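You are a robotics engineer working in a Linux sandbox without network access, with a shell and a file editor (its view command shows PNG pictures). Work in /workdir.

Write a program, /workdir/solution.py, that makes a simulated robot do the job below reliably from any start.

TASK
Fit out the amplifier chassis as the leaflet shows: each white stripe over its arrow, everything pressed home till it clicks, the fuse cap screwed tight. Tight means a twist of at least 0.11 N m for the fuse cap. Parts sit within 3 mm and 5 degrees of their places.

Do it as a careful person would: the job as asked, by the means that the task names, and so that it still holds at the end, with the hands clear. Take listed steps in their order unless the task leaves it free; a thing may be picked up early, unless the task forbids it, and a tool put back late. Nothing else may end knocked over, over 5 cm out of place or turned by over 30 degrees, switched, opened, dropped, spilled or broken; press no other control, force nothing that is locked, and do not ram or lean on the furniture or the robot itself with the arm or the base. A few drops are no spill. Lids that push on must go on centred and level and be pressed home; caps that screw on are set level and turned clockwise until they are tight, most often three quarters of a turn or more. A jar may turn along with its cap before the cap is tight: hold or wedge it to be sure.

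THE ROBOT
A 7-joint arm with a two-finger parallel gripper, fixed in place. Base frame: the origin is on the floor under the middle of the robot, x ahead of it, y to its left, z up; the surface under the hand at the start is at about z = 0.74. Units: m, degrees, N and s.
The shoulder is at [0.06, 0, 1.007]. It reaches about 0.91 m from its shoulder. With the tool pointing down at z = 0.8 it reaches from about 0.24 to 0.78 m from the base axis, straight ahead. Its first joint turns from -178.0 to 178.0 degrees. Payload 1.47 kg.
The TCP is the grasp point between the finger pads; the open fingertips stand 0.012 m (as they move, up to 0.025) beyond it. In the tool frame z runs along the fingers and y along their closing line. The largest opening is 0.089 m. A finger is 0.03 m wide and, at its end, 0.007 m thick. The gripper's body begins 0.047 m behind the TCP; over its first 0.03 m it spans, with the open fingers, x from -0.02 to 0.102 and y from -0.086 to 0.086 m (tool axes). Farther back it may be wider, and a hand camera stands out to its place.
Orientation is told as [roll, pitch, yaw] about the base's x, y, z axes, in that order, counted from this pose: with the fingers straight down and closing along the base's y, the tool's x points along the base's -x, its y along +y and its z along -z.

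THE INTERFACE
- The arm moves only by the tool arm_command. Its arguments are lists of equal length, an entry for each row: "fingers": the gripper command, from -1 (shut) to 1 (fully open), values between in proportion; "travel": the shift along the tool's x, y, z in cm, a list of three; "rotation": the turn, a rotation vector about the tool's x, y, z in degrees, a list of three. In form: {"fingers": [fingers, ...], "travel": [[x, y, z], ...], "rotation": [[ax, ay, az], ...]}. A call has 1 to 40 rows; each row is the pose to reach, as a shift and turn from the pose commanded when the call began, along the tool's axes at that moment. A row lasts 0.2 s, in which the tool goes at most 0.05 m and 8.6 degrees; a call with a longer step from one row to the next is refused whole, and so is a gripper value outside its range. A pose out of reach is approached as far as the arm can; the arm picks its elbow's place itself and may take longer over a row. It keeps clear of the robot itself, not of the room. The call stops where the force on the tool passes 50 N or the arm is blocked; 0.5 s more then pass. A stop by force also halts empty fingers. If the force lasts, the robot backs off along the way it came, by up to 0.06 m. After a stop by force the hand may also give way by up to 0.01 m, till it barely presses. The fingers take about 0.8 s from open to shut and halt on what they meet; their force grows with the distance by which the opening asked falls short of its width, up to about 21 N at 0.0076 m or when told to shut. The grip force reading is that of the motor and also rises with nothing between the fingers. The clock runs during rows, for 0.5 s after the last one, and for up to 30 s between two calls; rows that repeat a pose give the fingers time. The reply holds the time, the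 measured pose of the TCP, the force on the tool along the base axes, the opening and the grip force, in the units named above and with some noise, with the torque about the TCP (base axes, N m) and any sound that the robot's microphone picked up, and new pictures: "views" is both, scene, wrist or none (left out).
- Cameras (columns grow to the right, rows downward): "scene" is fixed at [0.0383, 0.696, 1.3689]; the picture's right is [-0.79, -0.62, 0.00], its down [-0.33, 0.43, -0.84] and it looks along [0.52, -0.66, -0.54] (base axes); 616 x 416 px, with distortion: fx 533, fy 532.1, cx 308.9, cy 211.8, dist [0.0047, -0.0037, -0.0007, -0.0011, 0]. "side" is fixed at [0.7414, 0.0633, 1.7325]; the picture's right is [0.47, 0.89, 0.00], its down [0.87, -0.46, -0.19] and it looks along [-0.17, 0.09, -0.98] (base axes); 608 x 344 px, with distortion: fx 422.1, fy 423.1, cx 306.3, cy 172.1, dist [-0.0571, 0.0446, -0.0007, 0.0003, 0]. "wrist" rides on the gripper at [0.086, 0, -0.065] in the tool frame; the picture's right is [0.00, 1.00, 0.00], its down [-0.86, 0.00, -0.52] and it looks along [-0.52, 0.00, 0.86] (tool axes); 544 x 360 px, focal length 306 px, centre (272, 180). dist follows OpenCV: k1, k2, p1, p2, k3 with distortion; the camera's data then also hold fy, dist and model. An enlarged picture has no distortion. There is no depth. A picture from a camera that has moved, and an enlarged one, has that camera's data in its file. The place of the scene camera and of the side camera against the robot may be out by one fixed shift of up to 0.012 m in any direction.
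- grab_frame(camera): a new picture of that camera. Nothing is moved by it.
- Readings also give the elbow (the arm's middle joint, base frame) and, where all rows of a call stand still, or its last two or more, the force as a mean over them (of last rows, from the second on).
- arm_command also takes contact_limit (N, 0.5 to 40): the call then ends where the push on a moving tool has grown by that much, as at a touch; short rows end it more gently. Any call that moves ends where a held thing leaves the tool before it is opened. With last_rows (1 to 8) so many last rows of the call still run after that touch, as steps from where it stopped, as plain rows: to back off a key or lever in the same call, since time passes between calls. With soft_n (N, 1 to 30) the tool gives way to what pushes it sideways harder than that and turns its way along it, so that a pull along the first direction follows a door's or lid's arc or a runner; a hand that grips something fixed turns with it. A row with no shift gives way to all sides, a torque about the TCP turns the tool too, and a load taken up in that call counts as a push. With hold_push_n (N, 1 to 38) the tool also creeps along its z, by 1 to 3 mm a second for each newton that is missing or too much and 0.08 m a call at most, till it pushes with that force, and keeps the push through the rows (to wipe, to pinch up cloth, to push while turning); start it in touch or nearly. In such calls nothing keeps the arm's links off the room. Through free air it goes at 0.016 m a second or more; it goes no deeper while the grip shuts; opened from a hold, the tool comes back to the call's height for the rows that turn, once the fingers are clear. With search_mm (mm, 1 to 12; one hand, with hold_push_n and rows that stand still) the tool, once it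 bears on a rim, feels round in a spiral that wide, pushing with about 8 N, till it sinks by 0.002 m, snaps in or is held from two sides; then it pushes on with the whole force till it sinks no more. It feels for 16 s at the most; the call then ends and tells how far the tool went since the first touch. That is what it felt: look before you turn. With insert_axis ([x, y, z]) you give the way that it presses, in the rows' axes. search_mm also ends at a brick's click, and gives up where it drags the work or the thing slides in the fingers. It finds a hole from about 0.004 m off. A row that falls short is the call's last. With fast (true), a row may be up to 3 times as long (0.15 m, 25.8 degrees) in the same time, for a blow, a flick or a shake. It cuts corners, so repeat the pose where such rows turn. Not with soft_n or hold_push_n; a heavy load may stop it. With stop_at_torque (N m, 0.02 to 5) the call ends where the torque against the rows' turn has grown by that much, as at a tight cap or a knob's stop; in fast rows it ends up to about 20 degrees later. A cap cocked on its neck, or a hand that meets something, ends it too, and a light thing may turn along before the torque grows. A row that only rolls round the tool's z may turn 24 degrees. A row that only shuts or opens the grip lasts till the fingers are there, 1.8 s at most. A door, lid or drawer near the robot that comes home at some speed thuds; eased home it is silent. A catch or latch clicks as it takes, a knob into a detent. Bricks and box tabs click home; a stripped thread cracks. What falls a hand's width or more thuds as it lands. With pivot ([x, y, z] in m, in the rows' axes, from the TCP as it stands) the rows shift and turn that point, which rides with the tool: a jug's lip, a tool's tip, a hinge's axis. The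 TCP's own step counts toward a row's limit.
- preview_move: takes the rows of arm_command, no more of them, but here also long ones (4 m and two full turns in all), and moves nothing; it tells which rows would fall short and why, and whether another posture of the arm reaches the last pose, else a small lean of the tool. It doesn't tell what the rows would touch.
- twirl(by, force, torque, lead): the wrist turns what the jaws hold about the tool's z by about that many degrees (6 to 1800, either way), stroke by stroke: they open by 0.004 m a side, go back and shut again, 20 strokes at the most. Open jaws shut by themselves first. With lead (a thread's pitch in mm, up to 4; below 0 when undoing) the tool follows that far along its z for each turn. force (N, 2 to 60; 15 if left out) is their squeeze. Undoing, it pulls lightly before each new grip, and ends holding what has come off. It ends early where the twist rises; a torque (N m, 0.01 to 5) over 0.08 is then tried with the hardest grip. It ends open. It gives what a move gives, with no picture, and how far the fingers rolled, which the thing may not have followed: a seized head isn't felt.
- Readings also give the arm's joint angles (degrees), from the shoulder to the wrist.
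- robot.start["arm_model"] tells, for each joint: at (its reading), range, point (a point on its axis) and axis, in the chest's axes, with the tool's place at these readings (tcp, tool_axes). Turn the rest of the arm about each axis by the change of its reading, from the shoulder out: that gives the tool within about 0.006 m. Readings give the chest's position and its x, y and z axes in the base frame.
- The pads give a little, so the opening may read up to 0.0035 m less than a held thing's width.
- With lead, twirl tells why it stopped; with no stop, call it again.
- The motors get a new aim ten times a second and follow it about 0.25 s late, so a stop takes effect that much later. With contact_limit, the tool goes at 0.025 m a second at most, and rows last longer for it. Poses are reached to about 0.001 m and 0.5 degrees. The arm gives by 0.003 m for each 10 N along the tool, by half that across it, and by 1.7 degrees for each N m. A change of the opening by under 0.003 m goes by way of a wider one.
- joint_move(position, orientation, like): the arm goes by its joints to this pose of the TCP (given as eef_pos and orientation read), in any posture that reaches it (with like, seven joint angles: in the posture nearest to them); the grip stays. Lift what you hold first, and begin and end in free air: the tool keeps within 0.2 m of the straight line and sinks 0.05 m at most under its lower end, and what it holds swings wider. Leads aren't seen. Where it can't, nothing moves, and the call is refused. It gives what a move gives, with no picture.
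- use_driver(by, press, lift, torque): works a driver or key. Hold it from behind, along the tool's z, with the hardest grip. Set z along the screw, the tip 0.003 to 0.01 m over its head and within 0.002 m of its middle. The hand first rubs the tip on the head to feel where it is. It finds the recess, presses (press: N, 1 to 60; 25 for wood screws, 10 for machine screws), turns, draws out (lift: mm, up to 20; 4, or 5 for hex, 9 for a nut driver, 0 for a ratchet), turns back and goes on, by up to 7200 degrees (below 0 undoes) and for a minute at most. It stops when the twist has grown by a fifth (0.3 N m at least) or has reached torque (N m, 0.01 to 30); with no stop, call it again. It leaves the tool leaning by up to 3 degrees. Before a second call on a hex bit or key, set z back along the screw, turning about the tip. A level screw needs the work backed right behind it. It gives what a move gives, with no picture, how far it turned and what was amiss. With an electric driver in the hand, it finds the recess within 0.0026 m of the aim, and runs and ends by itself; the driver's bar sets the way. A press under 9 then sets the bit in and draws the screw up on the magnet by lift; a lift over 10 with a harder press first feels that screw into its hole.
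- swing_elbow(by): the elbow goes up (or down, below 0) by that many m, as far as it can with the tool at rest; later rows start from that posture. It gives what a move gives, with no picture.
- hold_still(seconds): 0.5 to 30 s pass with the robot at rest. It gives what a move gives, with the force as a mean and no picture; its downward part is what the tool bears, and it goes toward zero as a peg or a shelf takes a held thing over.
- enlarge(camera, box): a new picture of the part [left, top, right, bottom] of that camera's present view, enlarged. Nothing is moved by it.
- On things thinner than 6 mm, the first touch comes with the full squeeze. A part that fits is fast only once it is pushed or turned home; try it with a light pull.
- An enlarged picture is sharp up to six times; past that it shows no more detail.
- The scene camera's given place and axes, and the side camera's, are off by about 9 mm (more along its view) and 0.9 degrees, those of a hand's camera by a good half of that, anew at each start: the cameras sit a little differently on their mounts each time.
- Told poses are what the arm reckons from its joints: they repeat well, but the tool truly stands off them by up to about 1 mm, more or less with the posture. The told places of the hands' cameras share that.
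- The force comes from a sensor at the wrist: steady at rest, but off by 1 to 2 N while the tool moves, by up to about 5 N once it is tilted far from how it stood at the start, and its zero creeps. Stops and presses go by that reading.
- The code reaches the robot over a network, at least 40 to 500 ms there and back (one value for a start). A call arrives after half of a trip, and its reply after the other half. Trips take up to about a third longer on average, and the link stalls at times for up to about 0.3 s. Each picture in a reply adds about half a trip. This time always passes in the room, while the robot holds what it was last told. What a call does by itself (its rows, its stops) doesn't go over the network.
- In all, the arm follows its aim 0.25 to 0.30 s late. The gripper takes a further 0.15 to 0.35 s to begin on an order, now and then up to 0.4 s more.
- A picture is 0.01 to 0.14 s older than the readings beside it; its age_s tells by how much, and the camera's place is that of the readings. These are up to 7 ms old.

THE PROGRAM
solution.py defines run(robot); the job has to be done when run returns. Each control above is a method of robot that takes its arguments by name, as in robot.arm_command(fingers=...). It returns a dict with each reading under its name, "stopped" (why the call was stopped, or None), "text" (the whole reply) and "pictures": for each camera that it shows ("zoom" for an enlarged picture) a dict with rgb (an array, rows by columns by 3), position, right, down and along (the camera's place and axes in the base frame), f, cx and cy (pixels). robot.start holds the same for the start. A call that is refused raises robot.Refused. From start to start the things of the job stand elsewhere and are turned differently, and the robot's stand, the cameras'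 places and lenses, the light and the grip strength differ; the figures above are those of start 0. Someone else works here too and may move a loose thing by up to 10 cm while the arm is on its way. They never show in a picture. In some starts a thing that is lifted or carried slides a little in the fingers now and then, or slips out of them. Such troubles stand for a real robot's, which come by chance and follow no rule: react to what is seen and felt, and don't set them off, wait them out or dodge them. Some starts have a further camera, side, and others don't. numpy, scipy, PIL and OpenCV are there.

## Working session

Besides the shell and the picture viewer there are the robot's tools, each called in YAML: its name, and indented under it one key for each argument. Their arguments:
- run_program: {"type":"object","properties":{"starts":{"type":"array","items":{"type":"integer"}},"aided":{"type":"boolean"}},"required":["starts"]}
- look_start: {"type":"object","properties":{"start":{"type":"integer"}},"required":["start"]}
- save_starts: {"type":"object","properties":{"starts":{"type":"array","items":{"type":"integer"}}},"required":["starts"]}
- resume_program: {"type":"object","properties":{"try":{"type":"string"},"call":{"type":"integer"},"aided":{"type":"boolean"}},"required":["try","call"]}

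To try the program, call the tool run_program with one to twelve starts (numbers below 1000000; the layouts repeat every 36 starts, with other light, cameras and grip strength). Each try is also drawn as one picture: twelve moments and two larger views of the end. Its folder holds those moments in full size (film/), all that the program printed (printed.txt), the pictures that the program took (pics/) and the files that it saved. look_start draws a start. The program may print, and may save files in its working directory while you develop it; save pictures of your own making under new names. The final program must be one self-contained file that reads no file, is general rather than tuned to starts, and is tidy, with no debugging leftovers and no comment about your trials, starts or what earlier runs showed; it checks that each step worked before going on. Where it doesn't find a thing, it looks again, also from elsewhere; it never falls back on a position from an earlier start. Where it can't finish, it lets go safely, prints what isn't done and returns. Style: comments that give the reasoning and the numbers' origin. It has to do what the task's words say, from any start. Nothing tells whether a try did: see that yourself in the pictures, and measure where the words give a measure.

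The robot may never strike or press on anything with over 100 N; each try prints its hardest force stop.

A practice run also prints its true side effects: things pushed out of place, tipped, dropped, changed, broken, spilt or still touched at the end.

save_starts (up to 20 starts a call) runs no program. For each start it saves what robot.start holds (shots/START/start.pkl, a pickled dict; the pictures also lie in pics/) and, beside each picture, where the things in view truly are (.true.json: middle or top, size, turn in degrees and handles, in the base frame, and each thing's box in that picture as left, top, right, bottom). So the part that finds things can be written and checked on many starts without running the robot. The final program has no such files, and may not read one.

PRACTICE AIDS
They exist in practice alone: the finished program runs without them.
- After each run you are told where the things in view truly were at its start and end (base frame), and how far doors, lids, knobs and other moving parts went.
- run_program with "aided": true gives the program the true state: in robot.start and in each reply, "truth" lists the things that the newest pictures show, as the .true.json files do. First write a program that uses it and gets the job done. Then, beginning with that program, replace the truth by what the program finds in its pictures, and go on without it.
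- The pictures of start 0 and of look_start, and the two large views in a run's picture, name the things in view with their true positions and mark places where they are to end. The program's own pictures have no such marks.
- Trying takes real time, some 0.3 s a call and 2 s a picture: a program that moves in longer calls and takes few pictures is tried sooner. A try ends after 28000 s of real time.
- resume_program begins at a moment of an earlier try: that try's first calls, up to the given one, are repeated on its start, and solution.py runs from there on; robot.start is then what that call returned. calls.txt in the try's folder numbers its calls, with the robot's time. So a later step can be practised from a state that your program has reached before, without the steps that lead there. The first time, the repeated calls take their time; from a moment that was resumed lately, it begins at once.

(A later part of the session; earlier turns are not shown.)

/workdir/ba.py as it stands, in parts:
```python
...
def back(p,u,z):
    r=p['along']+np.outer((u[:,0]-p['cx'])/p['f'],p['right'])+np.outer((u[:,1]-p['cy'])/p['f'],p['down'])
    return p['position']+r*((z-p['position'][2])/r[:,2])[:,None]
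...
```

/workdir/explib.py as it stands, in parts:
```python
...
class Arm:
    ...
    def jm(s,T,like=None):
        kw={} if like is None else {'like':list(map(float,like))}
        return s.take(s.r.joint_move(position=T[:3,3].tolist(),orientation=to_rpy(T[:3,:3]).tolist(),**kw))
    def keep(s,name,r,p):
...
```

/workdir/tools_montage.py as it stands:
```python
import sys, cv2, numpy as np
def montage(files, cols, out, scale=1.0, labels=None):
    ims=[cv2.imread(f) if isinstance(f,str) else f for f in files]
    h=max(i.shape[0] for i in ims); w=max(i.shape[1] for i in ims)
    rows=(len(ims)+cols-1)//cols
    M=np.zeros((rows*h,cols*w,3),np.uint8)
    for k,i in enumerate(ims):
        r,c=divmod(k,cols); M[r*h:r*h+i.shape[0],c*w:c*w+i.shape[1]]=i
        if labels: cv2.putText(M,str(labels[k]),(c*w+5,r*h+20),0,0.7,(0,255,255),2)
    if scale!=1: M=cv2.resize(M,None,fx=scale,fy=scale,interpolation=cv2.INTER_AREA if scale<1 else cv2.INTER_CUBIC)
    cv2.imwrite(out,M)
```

View /workdir/tmp/a.png

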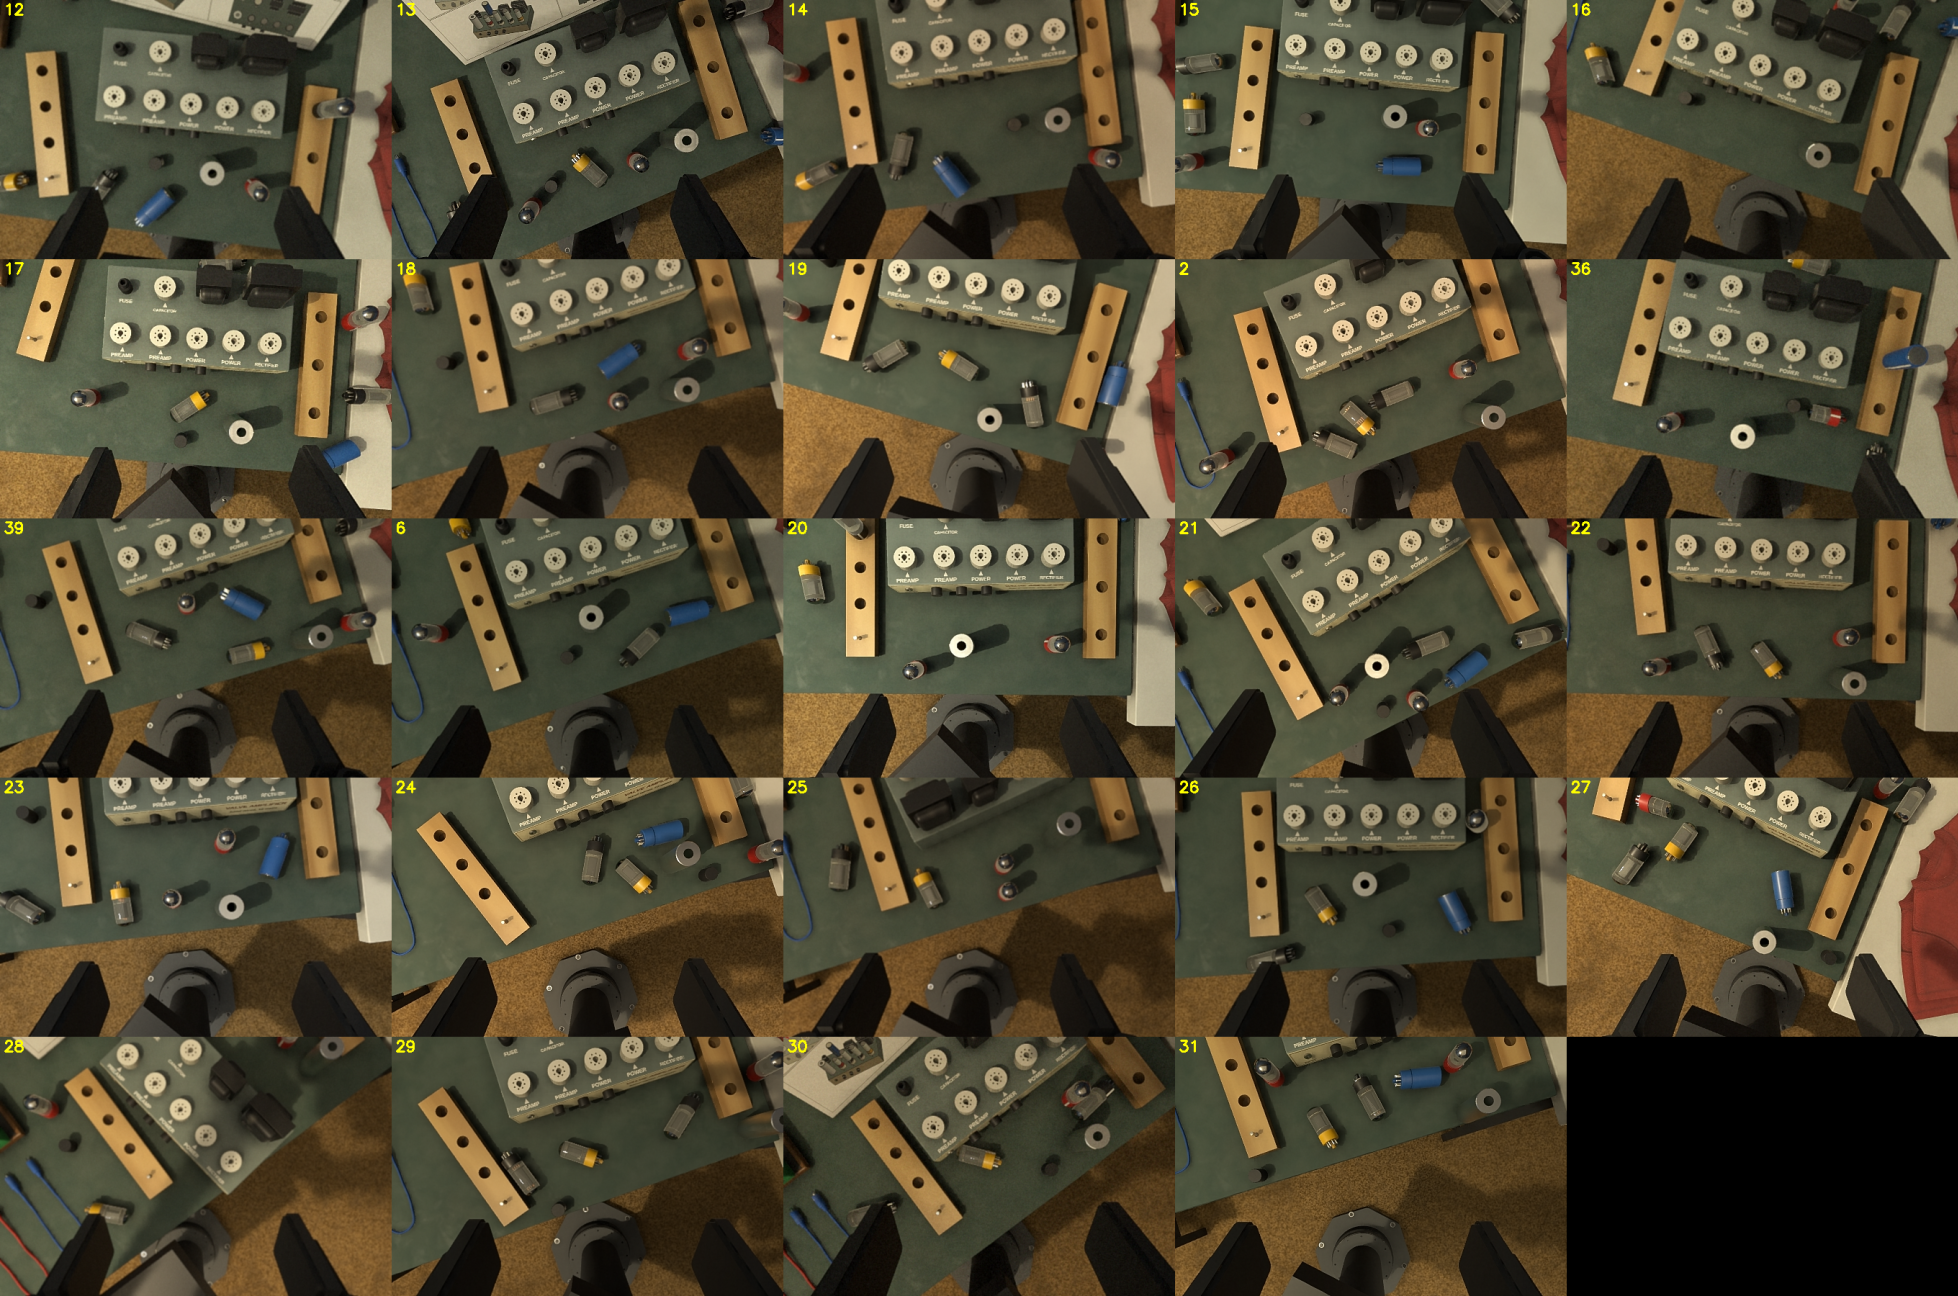

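View /workdir/tmp/b.png

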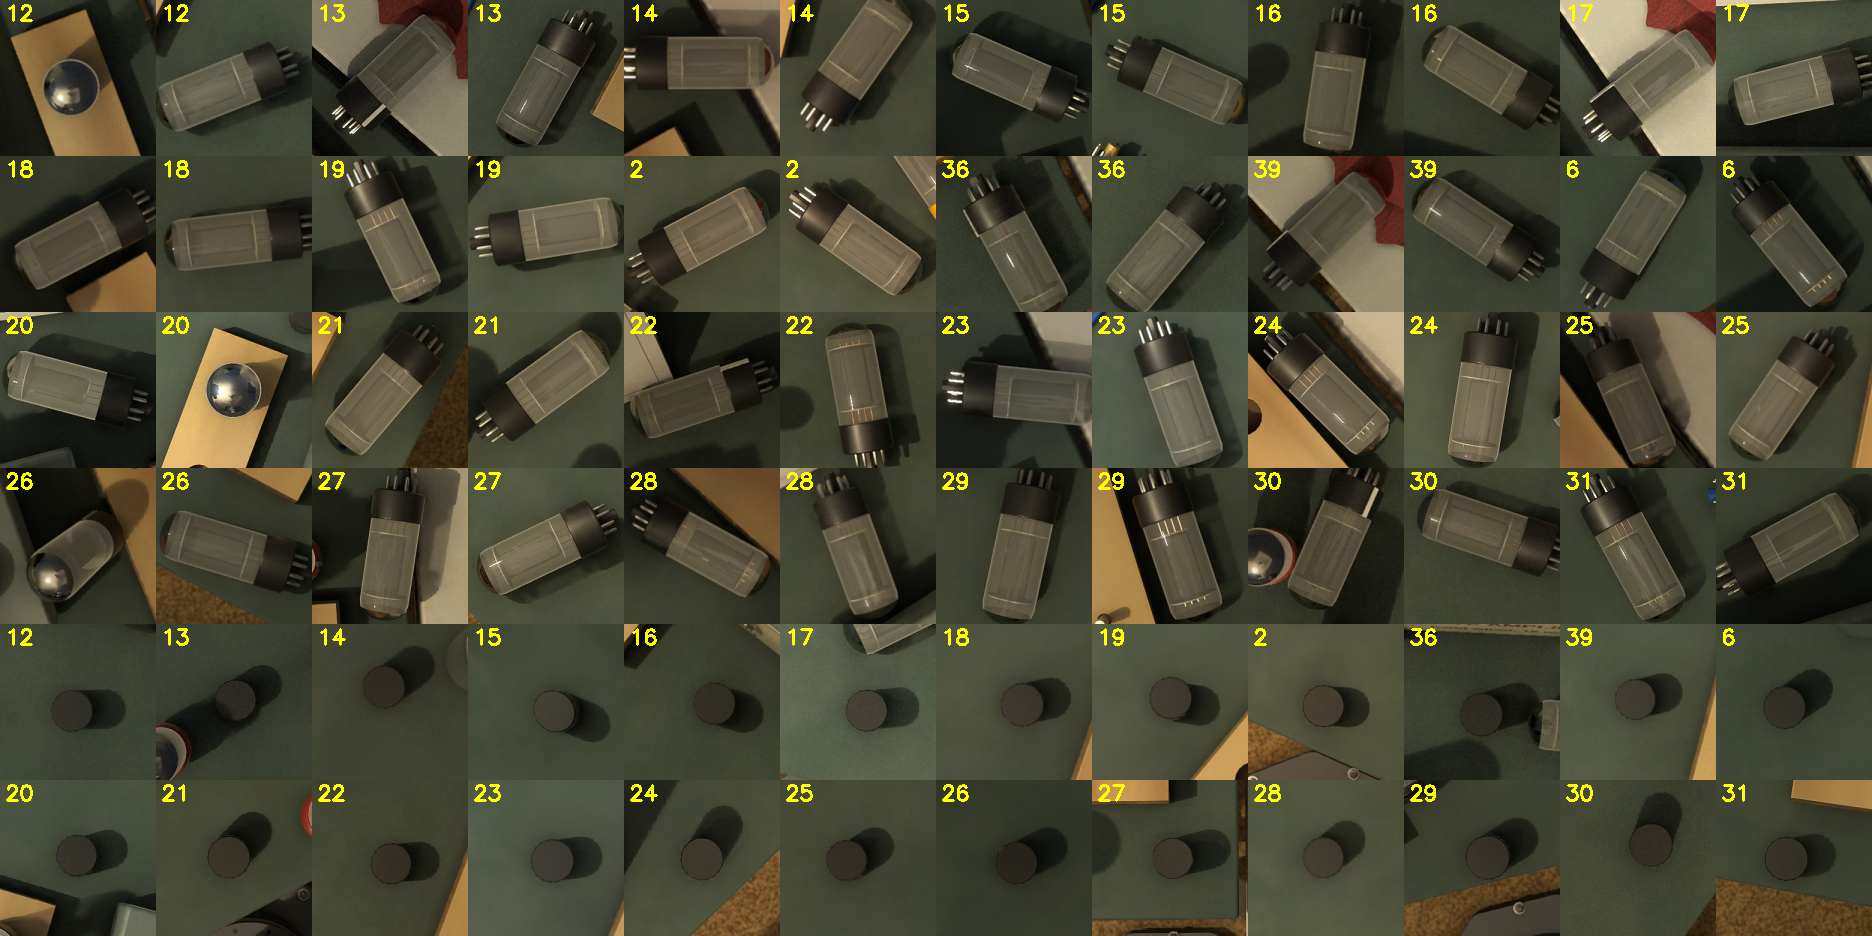

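```bash
cd /workdir; mkdir -p src; cat > src/a_base.py <<'E'
import itertools

import cv2
import numpy as np
from scipy import ndimage
from scipy.optimize import least_squares
from scipy.spatial.transform import Rotation

TABLE = 0.74
UP = np.array([0.0, 0.0, 1.0])


# ---------------------------------------------------------------- geometry

def unit(v):
    v = np.asarray(v, float)
    return v / np.maximum(np.linalg.norm(v, axis=-1, keepdims=True), 1e-12)


def pose(position=(0, 0, 0), turn=(0, 0, 0)):
    """A 4 x 4 pose, or a stack of them, from a position and a rotation vector in degrees."""
    position, turn = np.broadcast_arrays(np.array(position, float), np.array(turn, float))
    T = np.tile(np.eye(4), turn.shape[:-1] + (1, 1))
    T[..., :3, :3] = Rotation.from_rotvec(np.radians(turn).reshape(-1, 3)).as_matrix().reshape(turn.shape + (3,))
    T[..., :3, 3] = position
    return T


def spin(degrees):
    return pose(turn=np.multiply.outer(degrees, UP))


def frame(origin, z, x=(0.8, 0.6, 0.01)):
    """The pose with this origin and z axis whose x axis is nearest to x."""
    z = unit(z)
    y = unit(np.cross(z, x))
    T = np.eye(4)
    T[:3] = np.c_[np.cross(y, z), y, z, origin]
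    return T


def turn_of(T):
    return Rotation.from_matrix(T[..., :3, :3]).as_rotvec(degrees=True)


def apply(T, points):
    """The points as seen from outside the pose T; a stack of poses gives a stack of point sets."""
    points = np.asarray(points)
    if T.ndim == 2:
        return points @ T[:3, :3].T + T[:3, 3]
    return points @ T[:, :3, :3].transpose(0, 2, 1) + T[:, None, :3, 3]


def raised(T, height):
    return pose(np.multiply.outer(height, UP)) @ T


def heading(degrees):
    angle = np.radians(degrees)
    return np.stack([np.cos(angle), np.sin(angle), 0 * angle], -1)


def bearing(v):
    return np.degrees(np.arctan2(v[..., 1], v[..., 0]))


def wrap(degrees):
    return (degrees + 180) % 360 - 180


def circle(radius, z, count=32):
    return radius * heading(np.arange(count) * 360 / count) + z * UP


def corners(low, high):
    return np.array(list(itertools.product(*zip(low, high))))


def lattice(half_x, half_y, step):
    """A level grid of points round the origin: rows along y, columns along x."""
    x, y = np.meshgrid(*(np.arange(-round(h / step), round(h / step) + 1) * step for h in (half_x, half_y)))
    return np.stack([x, y, 0 * x], -1)


def ramp(value, zero, one):
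    return np.clip((value - zero) / (one - zero), 0, 1)


def vertex(before, at, after):
    """Where the parabola through three neighbouring values peaks, in steps from the middle one."""
    return np.clip(0.5 * (before - after) / np.minimum(before - 2 * at + after, -1e-9), -0.5, 0.5)


inv = np.linalg.inv
norm = np.linalg.norm
E
cat > src/c_view.py <<'E'


# ---------------------------------------------------------------- pictures

class View:
    """A picture with its camera. Pixels that show the robot's own fingers are marked unknown (NaN)."""

    def __init__(self, picture, mount=np.eye(4), opening=None):
        self.told = np.eye(4)
        self.told[:3] = np.column_stack([picture[key] for key in ("right", "down", "along", "position")])
        self.pose = self.told @ mount
        self.focal = picture["f"]
        self.centre = np.array([picture["cx"], picture["cy"]]) - 0.5
        self.rgb = picture["rgb"].astype(np.float32)
        self.layers = {}
        if opening is not None:
            fingers = np.zeros(self.rgb.shape[:2], np.uint8)
            for low, high in finger_boxes(opening):
                # The allowance is for the camera's uncertain seat; the pads' inner faces get less of it.
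                box = corners(np.subtract(low, (0.003, 0.0015, 0.003)), np.add(high, (0.003, 0.0015, 0.003)))
                pixels = self.project(apply(self.told @ inv(CAMERA), box))
                cv2.fillConvexPoly(fingers, cv2.convexHull(pixels.round().astype(np.int32)), 1)
            self.rgb[fingers > 0] = np.nan

    @property
    def eye(self):
        return self.pose[:3, 3]

    def project(self, points):
        local = (points - self.eye) @ self.pose[:3, :3]
        return self.centre + self.focal * local[..., :2] / np.maximum(local[..., 2:], 0.01)

    def rays(self, pixels):
        """The rays through these pixels, each of unit depth."""
        flat = (pixels - self.centre) / self.focal
        return flat @ self.pose[:3, :2].T + self.pose[:3, 2]

    def at(self, points, image=None):
        """What the picture, or a layer made from it, shows at these points of the room."""
        return sample(self.rgb if image is None else image, self.project(points))

    def sees(self, point):
        return np.isfinite(self.at(np.array([point]))).all()


def sample(image, pixels):
    flat = np.clip(pixels.reshape(-1, 2), -9, 9000).astype(np.float32)
    # OpenCV takes no more than 32767 places in a row, so they are folded into rows of 1024.
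    folded = np.resize(flat, (len(flat) // 1024 + 1, 1024, 2))
    values = cv2.remap(image, folded, None, cv2.INTER_LINEAR, borderValue=(np.nan,) * 4)
    return values.reshape((-1,) + image.shape[2:])[:len(flat)].reshape(pixels.shape[:-1] + image.shape[2:])


def known_mean(values, weights=1.0, axis=0, doubt=1e-6):
    """The weighted mean of the known values; doubt is the weight of an extra zero."""
    weights = np.isfinite(values) * weights
    return (np.nan_to_num(values) * weights).sum(axis) / (weights.sum(axis) + doubt)


def peaks(score, apart, count):
    """Rows and columns of the highest local maxima."""
    top = np.argwhere((score == ndimage.maximum_filter(score, apart)) & (score > 0))
    return top[np.argsort(-score[tuple(top.T)])[:count]]


# ---------------------------------------------------------------- the chassis

def socket_face(points):
    """Brightness of a socket's top, in its own frame: eight pin holes and the keyed middle hole on white."""
    def outside(centre, radius):
        return ramp(norm(points[..., :2] - centre[:2], axis=-1), radius - 0.0004, radius + 0.0004)

    face = outside(np.zeros(2), 0.0043) * outside(np.array([0, -0.0042]), 0.0013)
    for pin in 0.0087 * heading(22.5 + 45 * np.arange(8)):
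        face = face * outside(pin, 0.0014)
    return face.astype(np.float32)


def spot_chassis(view):
    """The chassis pose that best explains a picture's white discs, and how well (0 to 1).

    The picture is laid flat at the height of the sockets, so only the true chassis has their pattern at
    its true size; the drawings on the leaflet do not.
    """
    step = 0.003
    grid = lattice(0.6, 0.9, step) + (0.4, 0, TABLE + SOCKET_TOP)
    light = np.log(view.at(grid).mean(-1) + 10)
    radius = norm(lattice(0.027, 0.027, step), axis=-1)

    def ring(inner, outer):
        kernel = ((radius >= inner) & (radius <= outer)).astype(np.float32)
        blind = cv2.filter2D(np.isnan(light).astype(np.float32), -1, kernel) > 0.5
        return np.where(blind, np.nan, cv2.filter2D(np.nan_to_num(light), -1, kernel / kernel.sum()))

    face = ring(0.006, 0.015)
    disc = np.nan_to_num(ramp(face - ring(0.020, 0.027), 0.1, 0.55) * ramp(face - ring(0, 0.0035), -0.1, 0.1))
    disc = cv2.dilate(disc.astype(np.float32), np.ones((2, 2))) * 0.5 + disc * 0.5
    found = grid[tuple(peaks(disc, 7, 40).T)]
    best = (0.0, np.eye(4))
    # Any two discs may be any two sockets; the other four then say whether that is so.
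    for a, b in itertools.permutations(found, 2):
        for p, q in itertools.combinations(SOCKETS, 2):
            if abs(norm(b - a) - norm(q - p)) < 0.008:
                guess = pose((a + b) / 2) @ spin(bearing(b - a) - bearing(q - p)) @ pose(-(p + q) / 2)
                score = known_mean(sample(disc, (apply(guess, SOCKETS) - grid[0, 0])[:, :2] / step), doubt=0.01)
                best = max(best, (score, guess), key=lambda entry: entry[0])
    return best


def sight_socket(view, socket, reach):
    """The pixel at which an empty socket's middle is seen, within reach of its expected pose; or None."""
    step, half = 0.0004, 0.0128
    patch = view.at(apply(socket, lattice(half + reach, half + reach, step))).mean(-1)
    if np.isnan(patch).mean() > 0.2:
        return None
    inner = lattice(half, half, step)
    mask = (norm(inner, axis=-1) < half + 0.002).astype(np.float32)
    fit = np.nan_to_num(cv2.matchTemplate(np.nan_to_num(patch), socket_face(inner), cv2.TM_CCOEFF_NORMED, mask=mask),
                        posinf=0, neginf=0)
    i, j = np.unravel_index(fit.argmax(), fit.shape)
    if fit[i, j] < 0.65 or not 0 < min(i, j) <= max(i, j) < len(fit) - 1:
        return None
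    shift = np.array([j + vertex(*fit[i, j - 1:j + 2]), i + vertex(*fit[i - 1:i + 2, j])]) - len(fit) // 2
    return view.project(apply(socket, np.r_[shift * step, 0]))


def calibrate(views, chassis):
    """The chassis pose and the hand camera's true seat, from the sockets as seen from several sides.

    Returns them with the number of sightings that agree to half a millimetre.
    """
    mount, agreed = np.eye(4), 0
    for reach in (0.016, 0.003):
        seen = [(view, socket, sight_socket(view, chassis @ pose(socket), reach))
                for view in views for socket in SOCKETS]
        seen = [entry for entry in seen if entry[2] is not None]
        if len(seen) < 8:
            break

        def misfit(x):
            for view in views:
                view.pose = view.told @ pose(x[4:7] / 1000, x[7:])
            moved = chassis @ pose(x[:3] / 1000, x[3] * UP)
            errors = [(view.project(apply(moved, socket)) - pixel) / view.focal * norm(view.eye - moved[:3, 3])
                      for view, socket, pixel in seen]
            # In mm. Weak ties keep the table's height and the camera's seat near what is told of them.
            height = (moved[2, 3] - TABLE) * 1000
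            return np.r_[np.ravel(errors) * 1000, height * 0.3, x[4:7] * 0.02, x[7:] * 0.1]

        fit = least_squares(misfit, np.r_[np.zeros(4), mount[:3, 3] * 1000, turn_of(mount)], loss="soft_l1", f_scale=0.3)
        agreed = int((norm(misfit(fit.x)[:-7].reshape(-1, 2), axis=1) < 0.5).sum())
        chassis = chassis @ pose(fit.x[:3] / 1000, fit.x[3] * UP)
        mount = pose(fit.x[4:7] / 1000, fit.x[7:])
    calibrate.dbg=(len(seen),np.median(np.abs(fit.fun[:-7])),seen,fit.fun[:-7].reshape(-1,2))
    return chassis, mount, agreed
E
cat > src/b_model.py <<'E'


# ---------------------------------------------------------------- the hand

# The hand camera in the tool frame: at the told place, looking 31 degrees in towards the fingers.
CAMERA = frame((0.086, 0, -0.065), (-0.5156, 0, 0.8568), (0, 1, 0))
FULL_OPENING = 0.089
PAD_HALF, PAD_BACK = 0.016, -0.017


def fingertip(opening):
    """How far the fingertips stand beyond the TCP; the fingers swing on links, so it varies."""
    return np.interp(opening, (0, 0.015, 0.032, 0.045, 0.06, 0.089), (0.0238, 0.025, 0.0246, 0.023, 0.0204, 0.0115))


def finger_boxes(opening):
    """Both fingers as boxes (low corner, high corner) in the tool frame: tip, shank and knuckle."""
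    y, tip = opening / 2, fingertip(opening)
    one = [((-PAD_HALF, y, tip - 0.009), (PAD_HALF, y + 0.007, tip)),
           ((-PAD_HALF, y, tip - 0.042), (PAD_HALF, y + 0.0135, tip - 0.009)),
           ((-PAD_HALF, y + 0.003, tip - 0.058), (PAD_HALF, y + 0.018, tip - 0.040))]
    return one + [((low[0], -high[1], low[2]), (high[0], -low[1], high[2])) for low, high in one]


# ---------------------------------------------------------------- the work

# The chassis frame: origin on the table under its middle, x to the right as seen from the knobs, y to the
# back. All sizes here were measured by triangulation with the hand camera. Every arrow points along -y.
SOCKET_TOP = 0.072
SOCKETS = np.array([(x, y, SOCKET_TOP) for x, y in
                    [(-0.058, 0.04), (-0.125, -0.04), (-0.06, -0.04), (0, -0.04), (0.06, -0.04), (0.12, -0.04)]])
E
cat > dev.py <<'E'
import glob,pickle,sys,os,time,json,importlib
import numpy as np,cv2
np.set_printoptions(precision=4,suppress=True,linewidth=200)
src=''.join(open(f).read() for f in sorted(glob.glob('/workdir/src/*.py')))
open('/workdir/sol.py','w').write(src)
from sol import *
import sol,truth
from tools_montage import montage
RUNS={int(d.split('start')[1]):d for d in sorted(glob.glob('/workdir/runs/009_*')+glob.glob('/workdir/runs/01[01]_*')) if os.path.exists(d+'/cal2.pkl')}
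def load(d,pat,mount=np.eye(4)):
    out=[]
    for f in sorted(glob.glob(f'{d}/{pat}.pkl')):
        k=pickle.load(open(f,'rb')); v=View(k['pic'],mount,k['width']); v.name=os.path.basename(f)[:-4]; v.truth=k['truth'] or []; v.T=k['T']; v.q=k['q']; out.append(v)
    return out
def alltruth(views):
    T={}
    for v in views:
        for t in v.truth:
            if 'centre' in t: T[(t['name'],round(t['centre'][0],2),round(t['centre'][1],2))]=t
    return list(T.values())
def bgr(v,g=0.7): return (255*(np.nan_to_num(v.rgb,nan=0)[:,:,::-1]/255)**g).astype(np.uint8).copy()
E
cat > t_cal.py <<'E'
from dev import *
cal={}
for s,d in sorted(RUNS.items()):
    t0=time.time(); V=load(d,'s??'); C=load(d,'cal?')
    t=[t for t in alltruth(V) if t['name']=='amplifier chassis'][0]
    G=pose(np.r_[t['centre'][:2],.74],t['yaw']*UP)@pose((0,.007,0))
    sc,ch=max((spot_chassis(v) for v in (V[1],V[4])),key=lambda e:e[0]); t1=time.time()
    e0=inv(G)@ch
    ch,X,n=calibrate(V+C,ch); e=inv(G)@ch; cal[s]=(ch,X)
    print(s,'%.2f'%sc,(e0[:2,3]*1e3).round(0),turn_of(e0)[2].round(0),'|',(e[:3,3]*1e3).round(1),turn_of(e)[2].round(1),'X',(X[:3,3]*1e3).round(1),turn_of(X).round(2),n,calibrate.dbg[0],'%.2f'%calibrate.dbg[1],'t %.1f %.1f'%(t1-t0,time.time()-t1))
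pickle.dump(cal,open('tmp/cal.pkl','wb'))
E
python3 t_cal.py
```

```text
0 0.83 [ 1. -7.] 0.0 | [-1.1  1.6 -0.3] 0.1 X [-0.9 -2.7 -4.7] [0.06 0.1  0.02] 38 41 0.08 t 1.5 1.0
1 1.00 [-1. -3.] 0.0 | [0.1 2.2 0.4] -0.0 X [ 2.1 -0.8 -6.4] [ 0.26 -0.04 -0.3 ] 39 41 0.12 t 1.7 1.0
2 1.00 [-4.  0.] -1.0 | [-0.4  1.7 -0.3] -0.3 X [-1.4 -4.  -2.3] [-0.14  0.73 -0.09] 43 44 0.12 t 1.9 1.0
3 1.00 [-5.  7.] -1.0 | [1.1 3.3 2. ] -0.4 X [6.4 2.3 3.7] [-0.09  0.07 -0.22] 36 38 0.13 t 1.5 1.0
4 0.83 [2. 5.] -0.0 | [ 0.7  2.1 -0.1] -0.1 X [ 2.4  2.8 -0.5] [0.24 0.06 0.29] 37 38 0.14 t 1.4 0.9
5 1.00 [-2. -4.] -0.0 | [-0.9  0.3  0.2] -0.3 X [ 3.3 -6.2  4. ] [-0.02 -0.56  0.34] 35 39 0.18 t 1.7 0.9
6 1.00 [-6.  3.] 1.0 | [-0.4  3.   0.6] -0.3 X [ 5.2 -3.6  2.5] [-0.07 -0.14  0.09] 42 42 0.09 t 1.8 0.9
7 1.00 [-3.  5.] 0.0 | [-0.1  1.1  0. ] 0.2 X [2.2 1.2 3.3] [-0.26  0.28 -0.34] 37 38 0.12 t 1.3 0.9
8 1.00 [-3.  6.] -1.0 | [-0.3  1.8 -0.2] 0.1 X [ 4.5  2.4 -6.5] [-0.35 -0.06  0.28] 41 45 0.13 t 1.5 1.1
9 0.83 [ 7. 11.] -0.0 | [-0.   2.6  1.3] -0.0 X [-1.3  5.6  9.3] [-0.1  -0.62  0.19] 39 39 0.12 t 1.4 1.0
10 0.94 [4. 7.] 1.0 | [ 0.9  2.5 -0. ] 0.1 X [ -2.6   2.8 -14.6] [-0.13 -0.17  0.23] 43 43 0.08 t 1.8 1.1
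11 1.00 [-1. -2.] 0.0 | [1.5 1.5 0.5] 0.4 X [-1.6 -3.6  3.1] [0.01 0.22 0.04] 34 39 0.15 t 1.4 0.9
12 1.00 [-3. -4.] 1.0 | [-0.3  0.9  0.9] -0.1 X [ 1.2 -3.8 -4. ] [ 0.18  0.43 -0.08] 39 40 0.09 t 1.6 1.0
13 1.00 [1. 2.] 1.0 | [0.2 1.3 0.8] 0.3 X [ 0.3  0.5 -5.4] [-0.1  -0.2   0.12] 40 40 0.08 t 1.8 0.9
14 0.99 [-0. 10.] 1.0 | [-0.1  2.   1.1] 0.2 X [3.1 6.7 4.2] [-0.38 -0.08  0.19] 39 41 0.09 t 1.9 1.0
15 0.92 [2. 3.] 0.0 | [0.1 3.1 0.6] -0.4 X [ -3.1  -0.4 -13.2] [ 0.09 -0.02  0.32] 41 41 0.09 t 1.7 1.0
16 0.99 [5. 2.] -1.0 | [1.2 2.4 0. ] -0.2 X [-6.8  0.6  0.1] [0.42 0.07 0.25] 40 40 0.09 t 2.0 1.0
17 1.00 [ 4. -2.] -0.0 | [0.  1.9 0.8] -0.1 X [-3.8 -4.4 -2.4] [ 0.07 -0.24  0.62] 38 41 0.07 t 1.7 1.0
18 1.00 [ 5. -0.] -0.0 | [1.6 3.4 0.8] -0.4 X [-4.6 -3.1  5.9] [-0.06 -0.1   0.13] 39 41 0.12 t 2.1 1.2
19 1.00 [0. 3.] -1.0 | [0.7 2.2 0.2] -0.5 X [-0.9 -1.2  2.1] [-0.59  0.12  0.18] 43 43 0.09 t 2.0 1.0
20 1.00 [-1.  4.] -1.0 | [-0.3  2.2 -0.2] -0.4 X [-0.2 -1.1 -4.4] [-0.34  0.12 -0.56] 41 41 0.12 t 1.6 1.0
21 1.00 [-3.  4.] 1.0 | [ 0.3  1.7 -0.1] -0.1 X [4.1 4.4 2.8] [ 0.65 -0.19  0.24] 39 41 0.14 t 1.7 0.9
22 1.00 [ 2. -3.] -0.0 | [1.1 1.4 0.5] -0.2 X [ 1.7 -4.8 -8.1] [-0.06 -0.36  0.05] 42 48 0.17 t 1.4 1.1
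23 1.00 [ 5. -0.] -1.0 | [0.7 1.7 0.7] -0.4 X [-1.6  0.3  6.9] [ 0.49 -0.39  0.25] 39 40 0.10 t 1.3 1.0
24 1.00 [1. 0.] -0.0 | [-0.1  1.1 -0.2] -0.5 X [1.9 0.2 4.2] [ 0.08 -0.33 -0.18] 40 43 0.11 t 1.6 1.0
25 1.00 [9. 3.] -1.0 | [2.3 0.6 0.5] 0.6 X [ 4.2  0.2 -8.8] [ 0.54  0.17 -0.39] 35 39 0.15 t 1.7 1.0
26 1.00 [-0. -3.] 0.0 | [ 0.2  1.7 -0.2] 0.2 X [-3.  -1.8  1.5] [0.24 0.35 0.51] 38 39 0.06 t 2.5 0.9
27 1.00 [1. 4.] -0.0 | [-0.5  3.   0.4] 0.1 X [-2.2 -1.4 -7.3] [-0.27  0.12  0.12] 38 42 0.11 t 1.8 1.1
28 1.00 [-3.  3.] 0.0 | [0.4 1.6 0.8] 0.5 X [ 0.9 -1.6 -7.8] [-0.45  0.1   0.02] 41 46 0.09 t 1.7 1.0
29 0.99 [4. 0.] -0.0 | [ 1.7  2.  -0.3] -0.5 X [-3.6  0.5 13.3] [ 0.01 -0.01  0.04] 41 41 0.09 t 1.7 1.1
30 1.00 [10.  4.] -0.0 | [-0.6  1.9  0.1] -0.3 X [-5.4  8.1  7.7] [-0.21 -0.47  0.44] 39 41 0.13 t 1.9 0.9
31 1.00 [-6.  6.] 0.0 | [-1.5  2.6  0.1] 0.1 X [ 2.  -0.7 11.6] [-0.08  0.41  0.03] 38 39 0.09 t 1.4 1.0
36 1.00 [ 1. -7.] 0.0 | [ 0.3  1.9 -0.1] 0.0 X [ 0.2 -6.6  6.5] [ 0.21 -0.05  0.25] 38 38 0.07 t 1.7 0.9
39 1.00 [-3.  2.] 0.0 | [0.4 1.3 0.5] -0.4 X [ 1.9  1.9 -8.6] [ 0.18  0.02 -0.09] 42 44 0.13 t 1.9 0.9
```

```bash
cd /workdir
cat > t_geo.py <<'E'
from dev import *
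cal=pickle.load(open('tmp/cal.pkl','rb'))
E=[[] for _ in SOCKETS]; acc={z:[] for z in(0.055,0.072,0.0765)}; side=[]
for s,d in sorted(RUNS.items()):
    ch,X=cal[s]; V=load(d,'s??',X)+load(d,'cal?',X)
    for i,S in enumerate(SOCKETS):
        A=np.zeros((3,3));b=np.zeros(3);n=0
        for v in V:
            u=sight_socket(v,ch@pose(S),0.003)
            if u is not None: r=unit(v.rays(u)); M=np.eye(3)-np.outer(r,r); A+=M; b+=M@v.eye; n+=1
        if n>3: E[i].append(apply(inv(ch),np.linalg.solve(A,b))-S)
    for v in V[9:]+[V[1],V[4]]:
        acc[0.055].append(v.at(apply(ch,lattice(.18,.11,.0004)+[0,0,0.055])))
        acc[0.0765].append(v.at(apply(ch,lattice(.016,.016,.0001)+[-.125,.04,0.0765])))
for e in E: print((np.mean(e,0)*1e3).round(2),(np.std(e,0)*1e3).round(2))
a=known_mean(np.array(acc[0.055]))[::-1]; h=known_mean(np.array(acc[0.0765]))[::-1]
a=(255*(a/255)**.7).astype(np.uint8)[:,:,::-1].copy(); h=np.clip(h*4,0,255).astype(np.uint8)[:,:,::-1].copy()
cv2.rectangle(a,(50,75),(850,475),(0,0,255),1)
for r in(42,70): cv2.circle(h,(160,160),r,(0,0,255),1)
h=cv2.resize(h,(551,551)); cv2.imwrite('tmp/a.png',np.hstack([a,h]))
E
python3 t_geo.py
```

```text
bash:  2898 Killed                     python3 t_geo.py
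```

View /workdir/tmp/a.png

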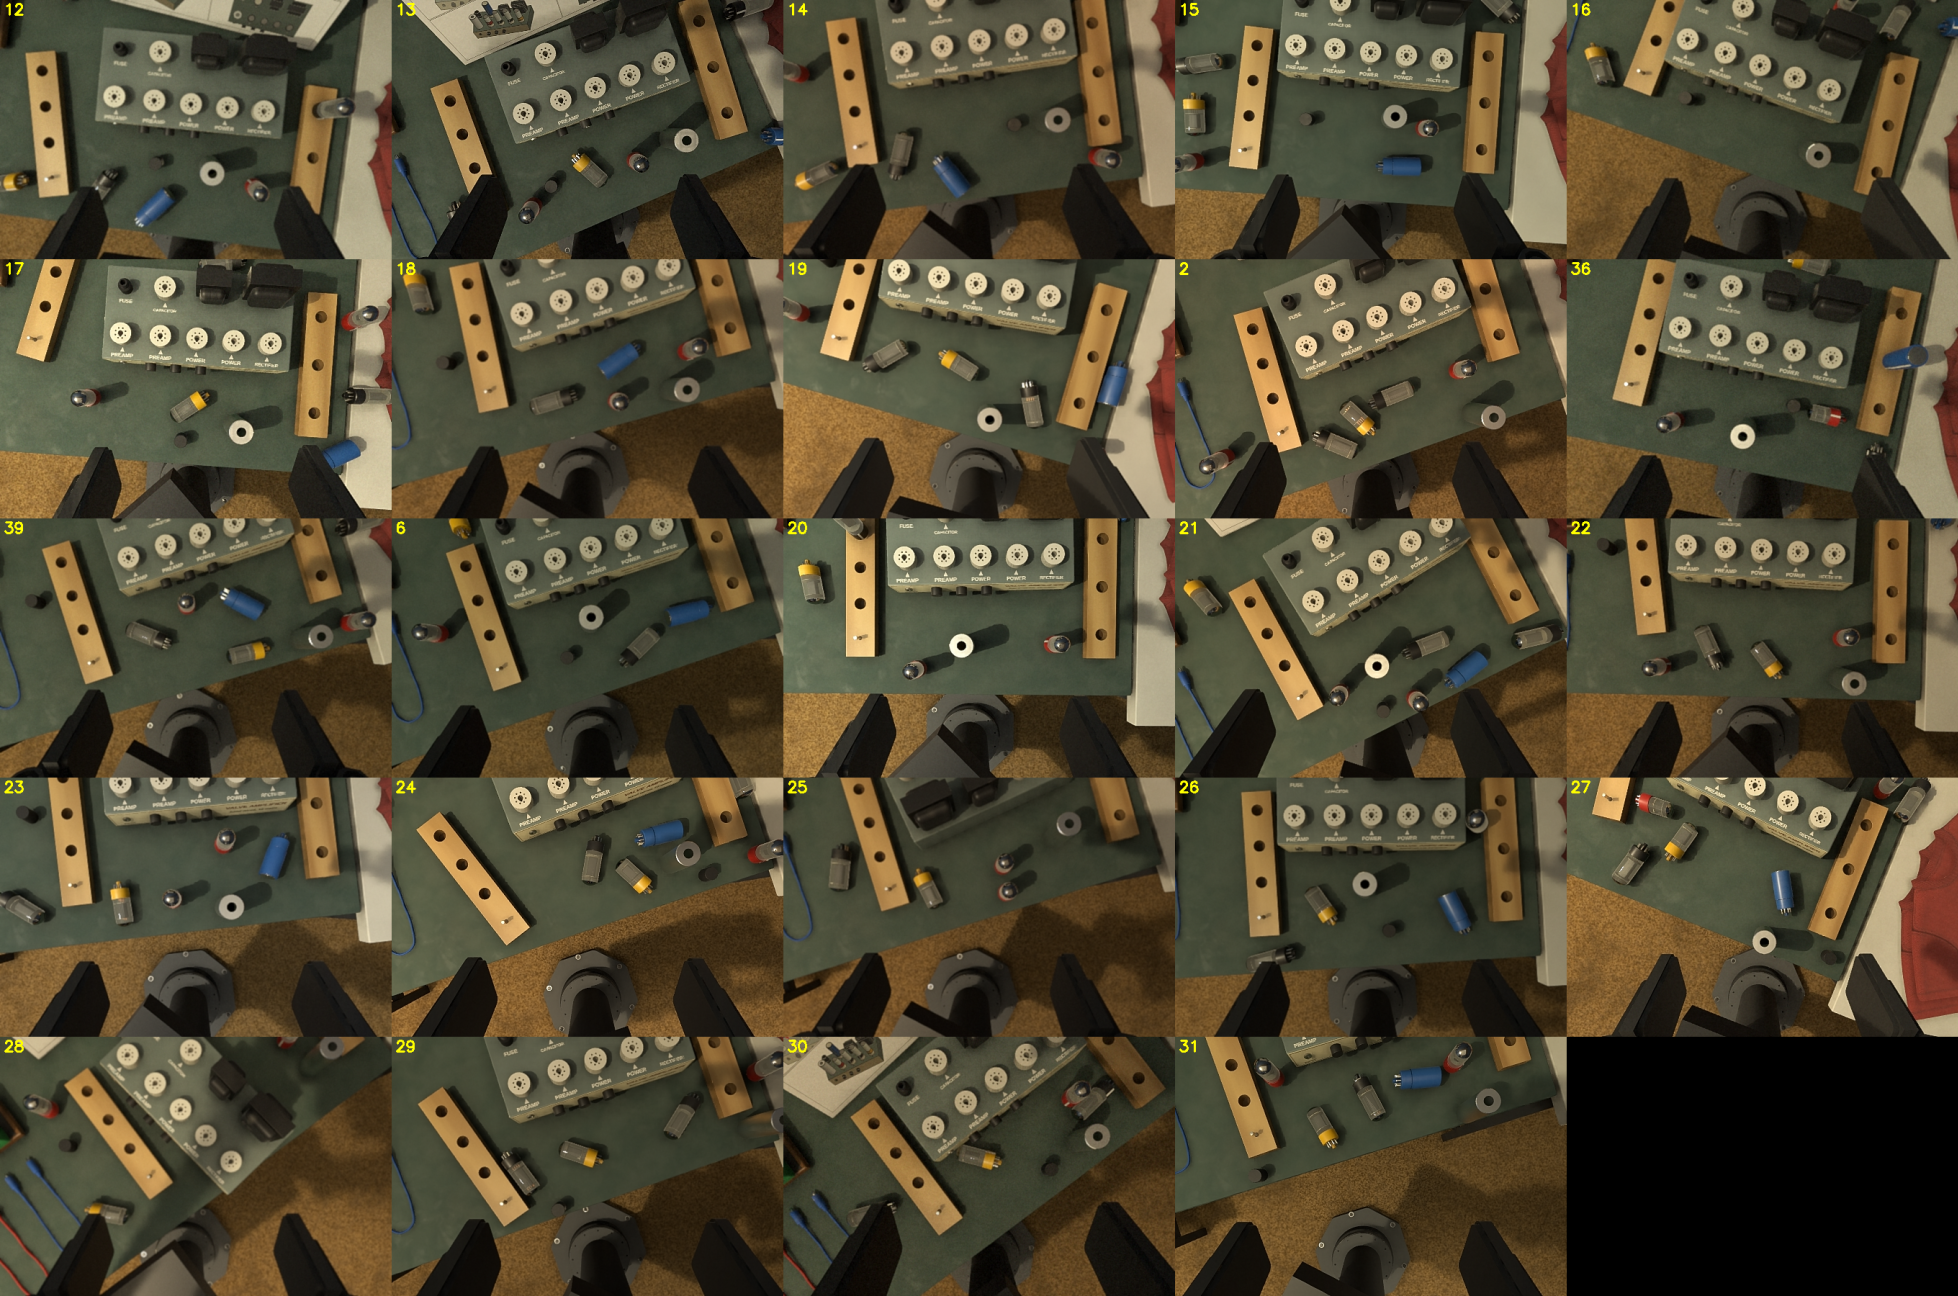

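```bash
cd /workdir; rm tmp/a.png tmp/b.png; cat > t_geo.py <<'E'
from dev import *
cal=pickle.load(open('tmp/cal.pkl','rb'))
E=[[] for _ in SOCKETS]; A1=[0,0]; A2=[0,0]; tiles={}
def add(A,x): A[0]=A[0]+np.nan_to_num(x); A[1]=A[1]+np.isfinite(x)
for s,d in sorted(RUNS.items()):
    ch,X=cal[s]; V=load(d,'s??',X)+load(d,'cal?',X)
    for i,S in enumerate(SOCKETS):
        A=np.zeros((3,3));b=np.zeros(3);n=0
        for v in V:
            u=sight_socket(v,ch@pose(S),0.003)
            if u is not None: r=unit(v.rays(u)); M=np.eye(3)-np.outer(r,r); A+=M; b+=M@v.eye; n+=1
        if n>3: E[i].append(apply(inv(ch),np.linalg.solve(A,b))-S)
    for v in V[9:]:
        add(A1,v.at(apply(ch,lattice(.18,.11,.0004)+[0,0,0.055])))
        add(A2,v.at(apply(ch,lattice(.016,.016,.0001)+[-.125,.04,0.0765])))
for e in E: print((np.mean(e,0)*1e3).round(2),(np.std(e,0)*1e3).round(2))
a=(A1[0]/A1[1])[::-1]; h=(A2[0]/A2[1])[::-1]
a=(255*(a/255)**.7).astype(np.uint8)[:,:,::-1].copy(); h=np.clip(h*4,0,255).astype(np.uint8)[:,:,::-1].copy()
cv2.rectangle(a,(50,75),(850,475),(0,0,255),1)
for r in(42,70): cv2.circle(h,(160,160),r,(0,0,255),1)
h=cv2.resize(h,(551,551)); top=np.hstack([a,h])
# parts, rectified in the plane through the axis that faces the camera
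rows=[]
for s,name in [(12,'rectifiervalve_0'),(17,'tallvalve_0'),(27,'shortvalve_0'),(12,'capacitorcan_0'),(20,'rectifiervalve_0'),(20,'capacitorcan_0')]:
    ch,X=cal[s]
    for v in load(RUNS[s],'p*'+name,X)[::-1]:
        ts=[t for t in v.truth if t['name'].replace(' ','')==name[:-2] and t['tilt']>60]
        if not ts: continue
        t=min(ts,key=lambda t:norm(v.project(np.array(t['centre']))-[272,180]))
        if norm(v.project(np.array(t['centre']))-[272,180])>60: continue
        T=pose(t['centre'],(t['yaw']+90)*UP); im=v.at(apply(T,lattice(.054,.022,.00015)))
        im=(255*(np.nan_to_num(im)/255)**.7).astype(np.uint8)[:,:,::-1].copy()
        for k in range(-50,51,2): cv2.line(im,(int(round(360+k/.15)),0),(int(round(360+k/.15)),16 if k%10==0 else 7),(0,255,255),1)
        for k in range(-20,21,2): cv2.line(im,(0,int(round(147+k/.15))),(16 if k%10==0 else 7,int(round(147+k/.15))),(0,255,255),1)
        print(s,name,t['yaw'],t['tilt'],apply(inv(T),v.eye)); rows.append(im); break
bot=np.vstack([np.hstack(rows[i:i+2]) for i in range(0,len(rows)-1,2)])
cv2.imwrite('tmp/a.png',np.vstack([top[:,:bot.shape[1]],bot]))
E
python3 t_geo.py
```

```text
[0.01 0.   0.01] [0.04 0.04 0.09]
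[ 0.    0.   -0.01] [0.07 0.04 0.13]
[ 0.   -0.   -0.03] [0.03 0.03 0.07]
[-0.    0.   -0.01] [0.03 0.02 0.05]
[-0.01 -0.01  0.04] [0.04 0.03 0.09]
[-0.01 -0.01  0.04] [0.06 0.03 0.14]
12 rectifiervalve_0 17.0 92 [ 0.0021 -0.0035  0.2824]
17 tallvalve_0 -120.0 91 [-0.0024  0.0061  0.2811]
27 shortvalve_0 5.0 93 [ 0.0025 -0.0006  0.287 ]
12 capacitorcan_0 51.0 90 [-0.0048 -0.0038  0.2851]
20 rectifiervalve_0 -34.0 91 [0.0033 0.0006 0.2837]
20 capacitorcan_0 140.0 90 [ 0.0172 -0.0076  0.2833]
```

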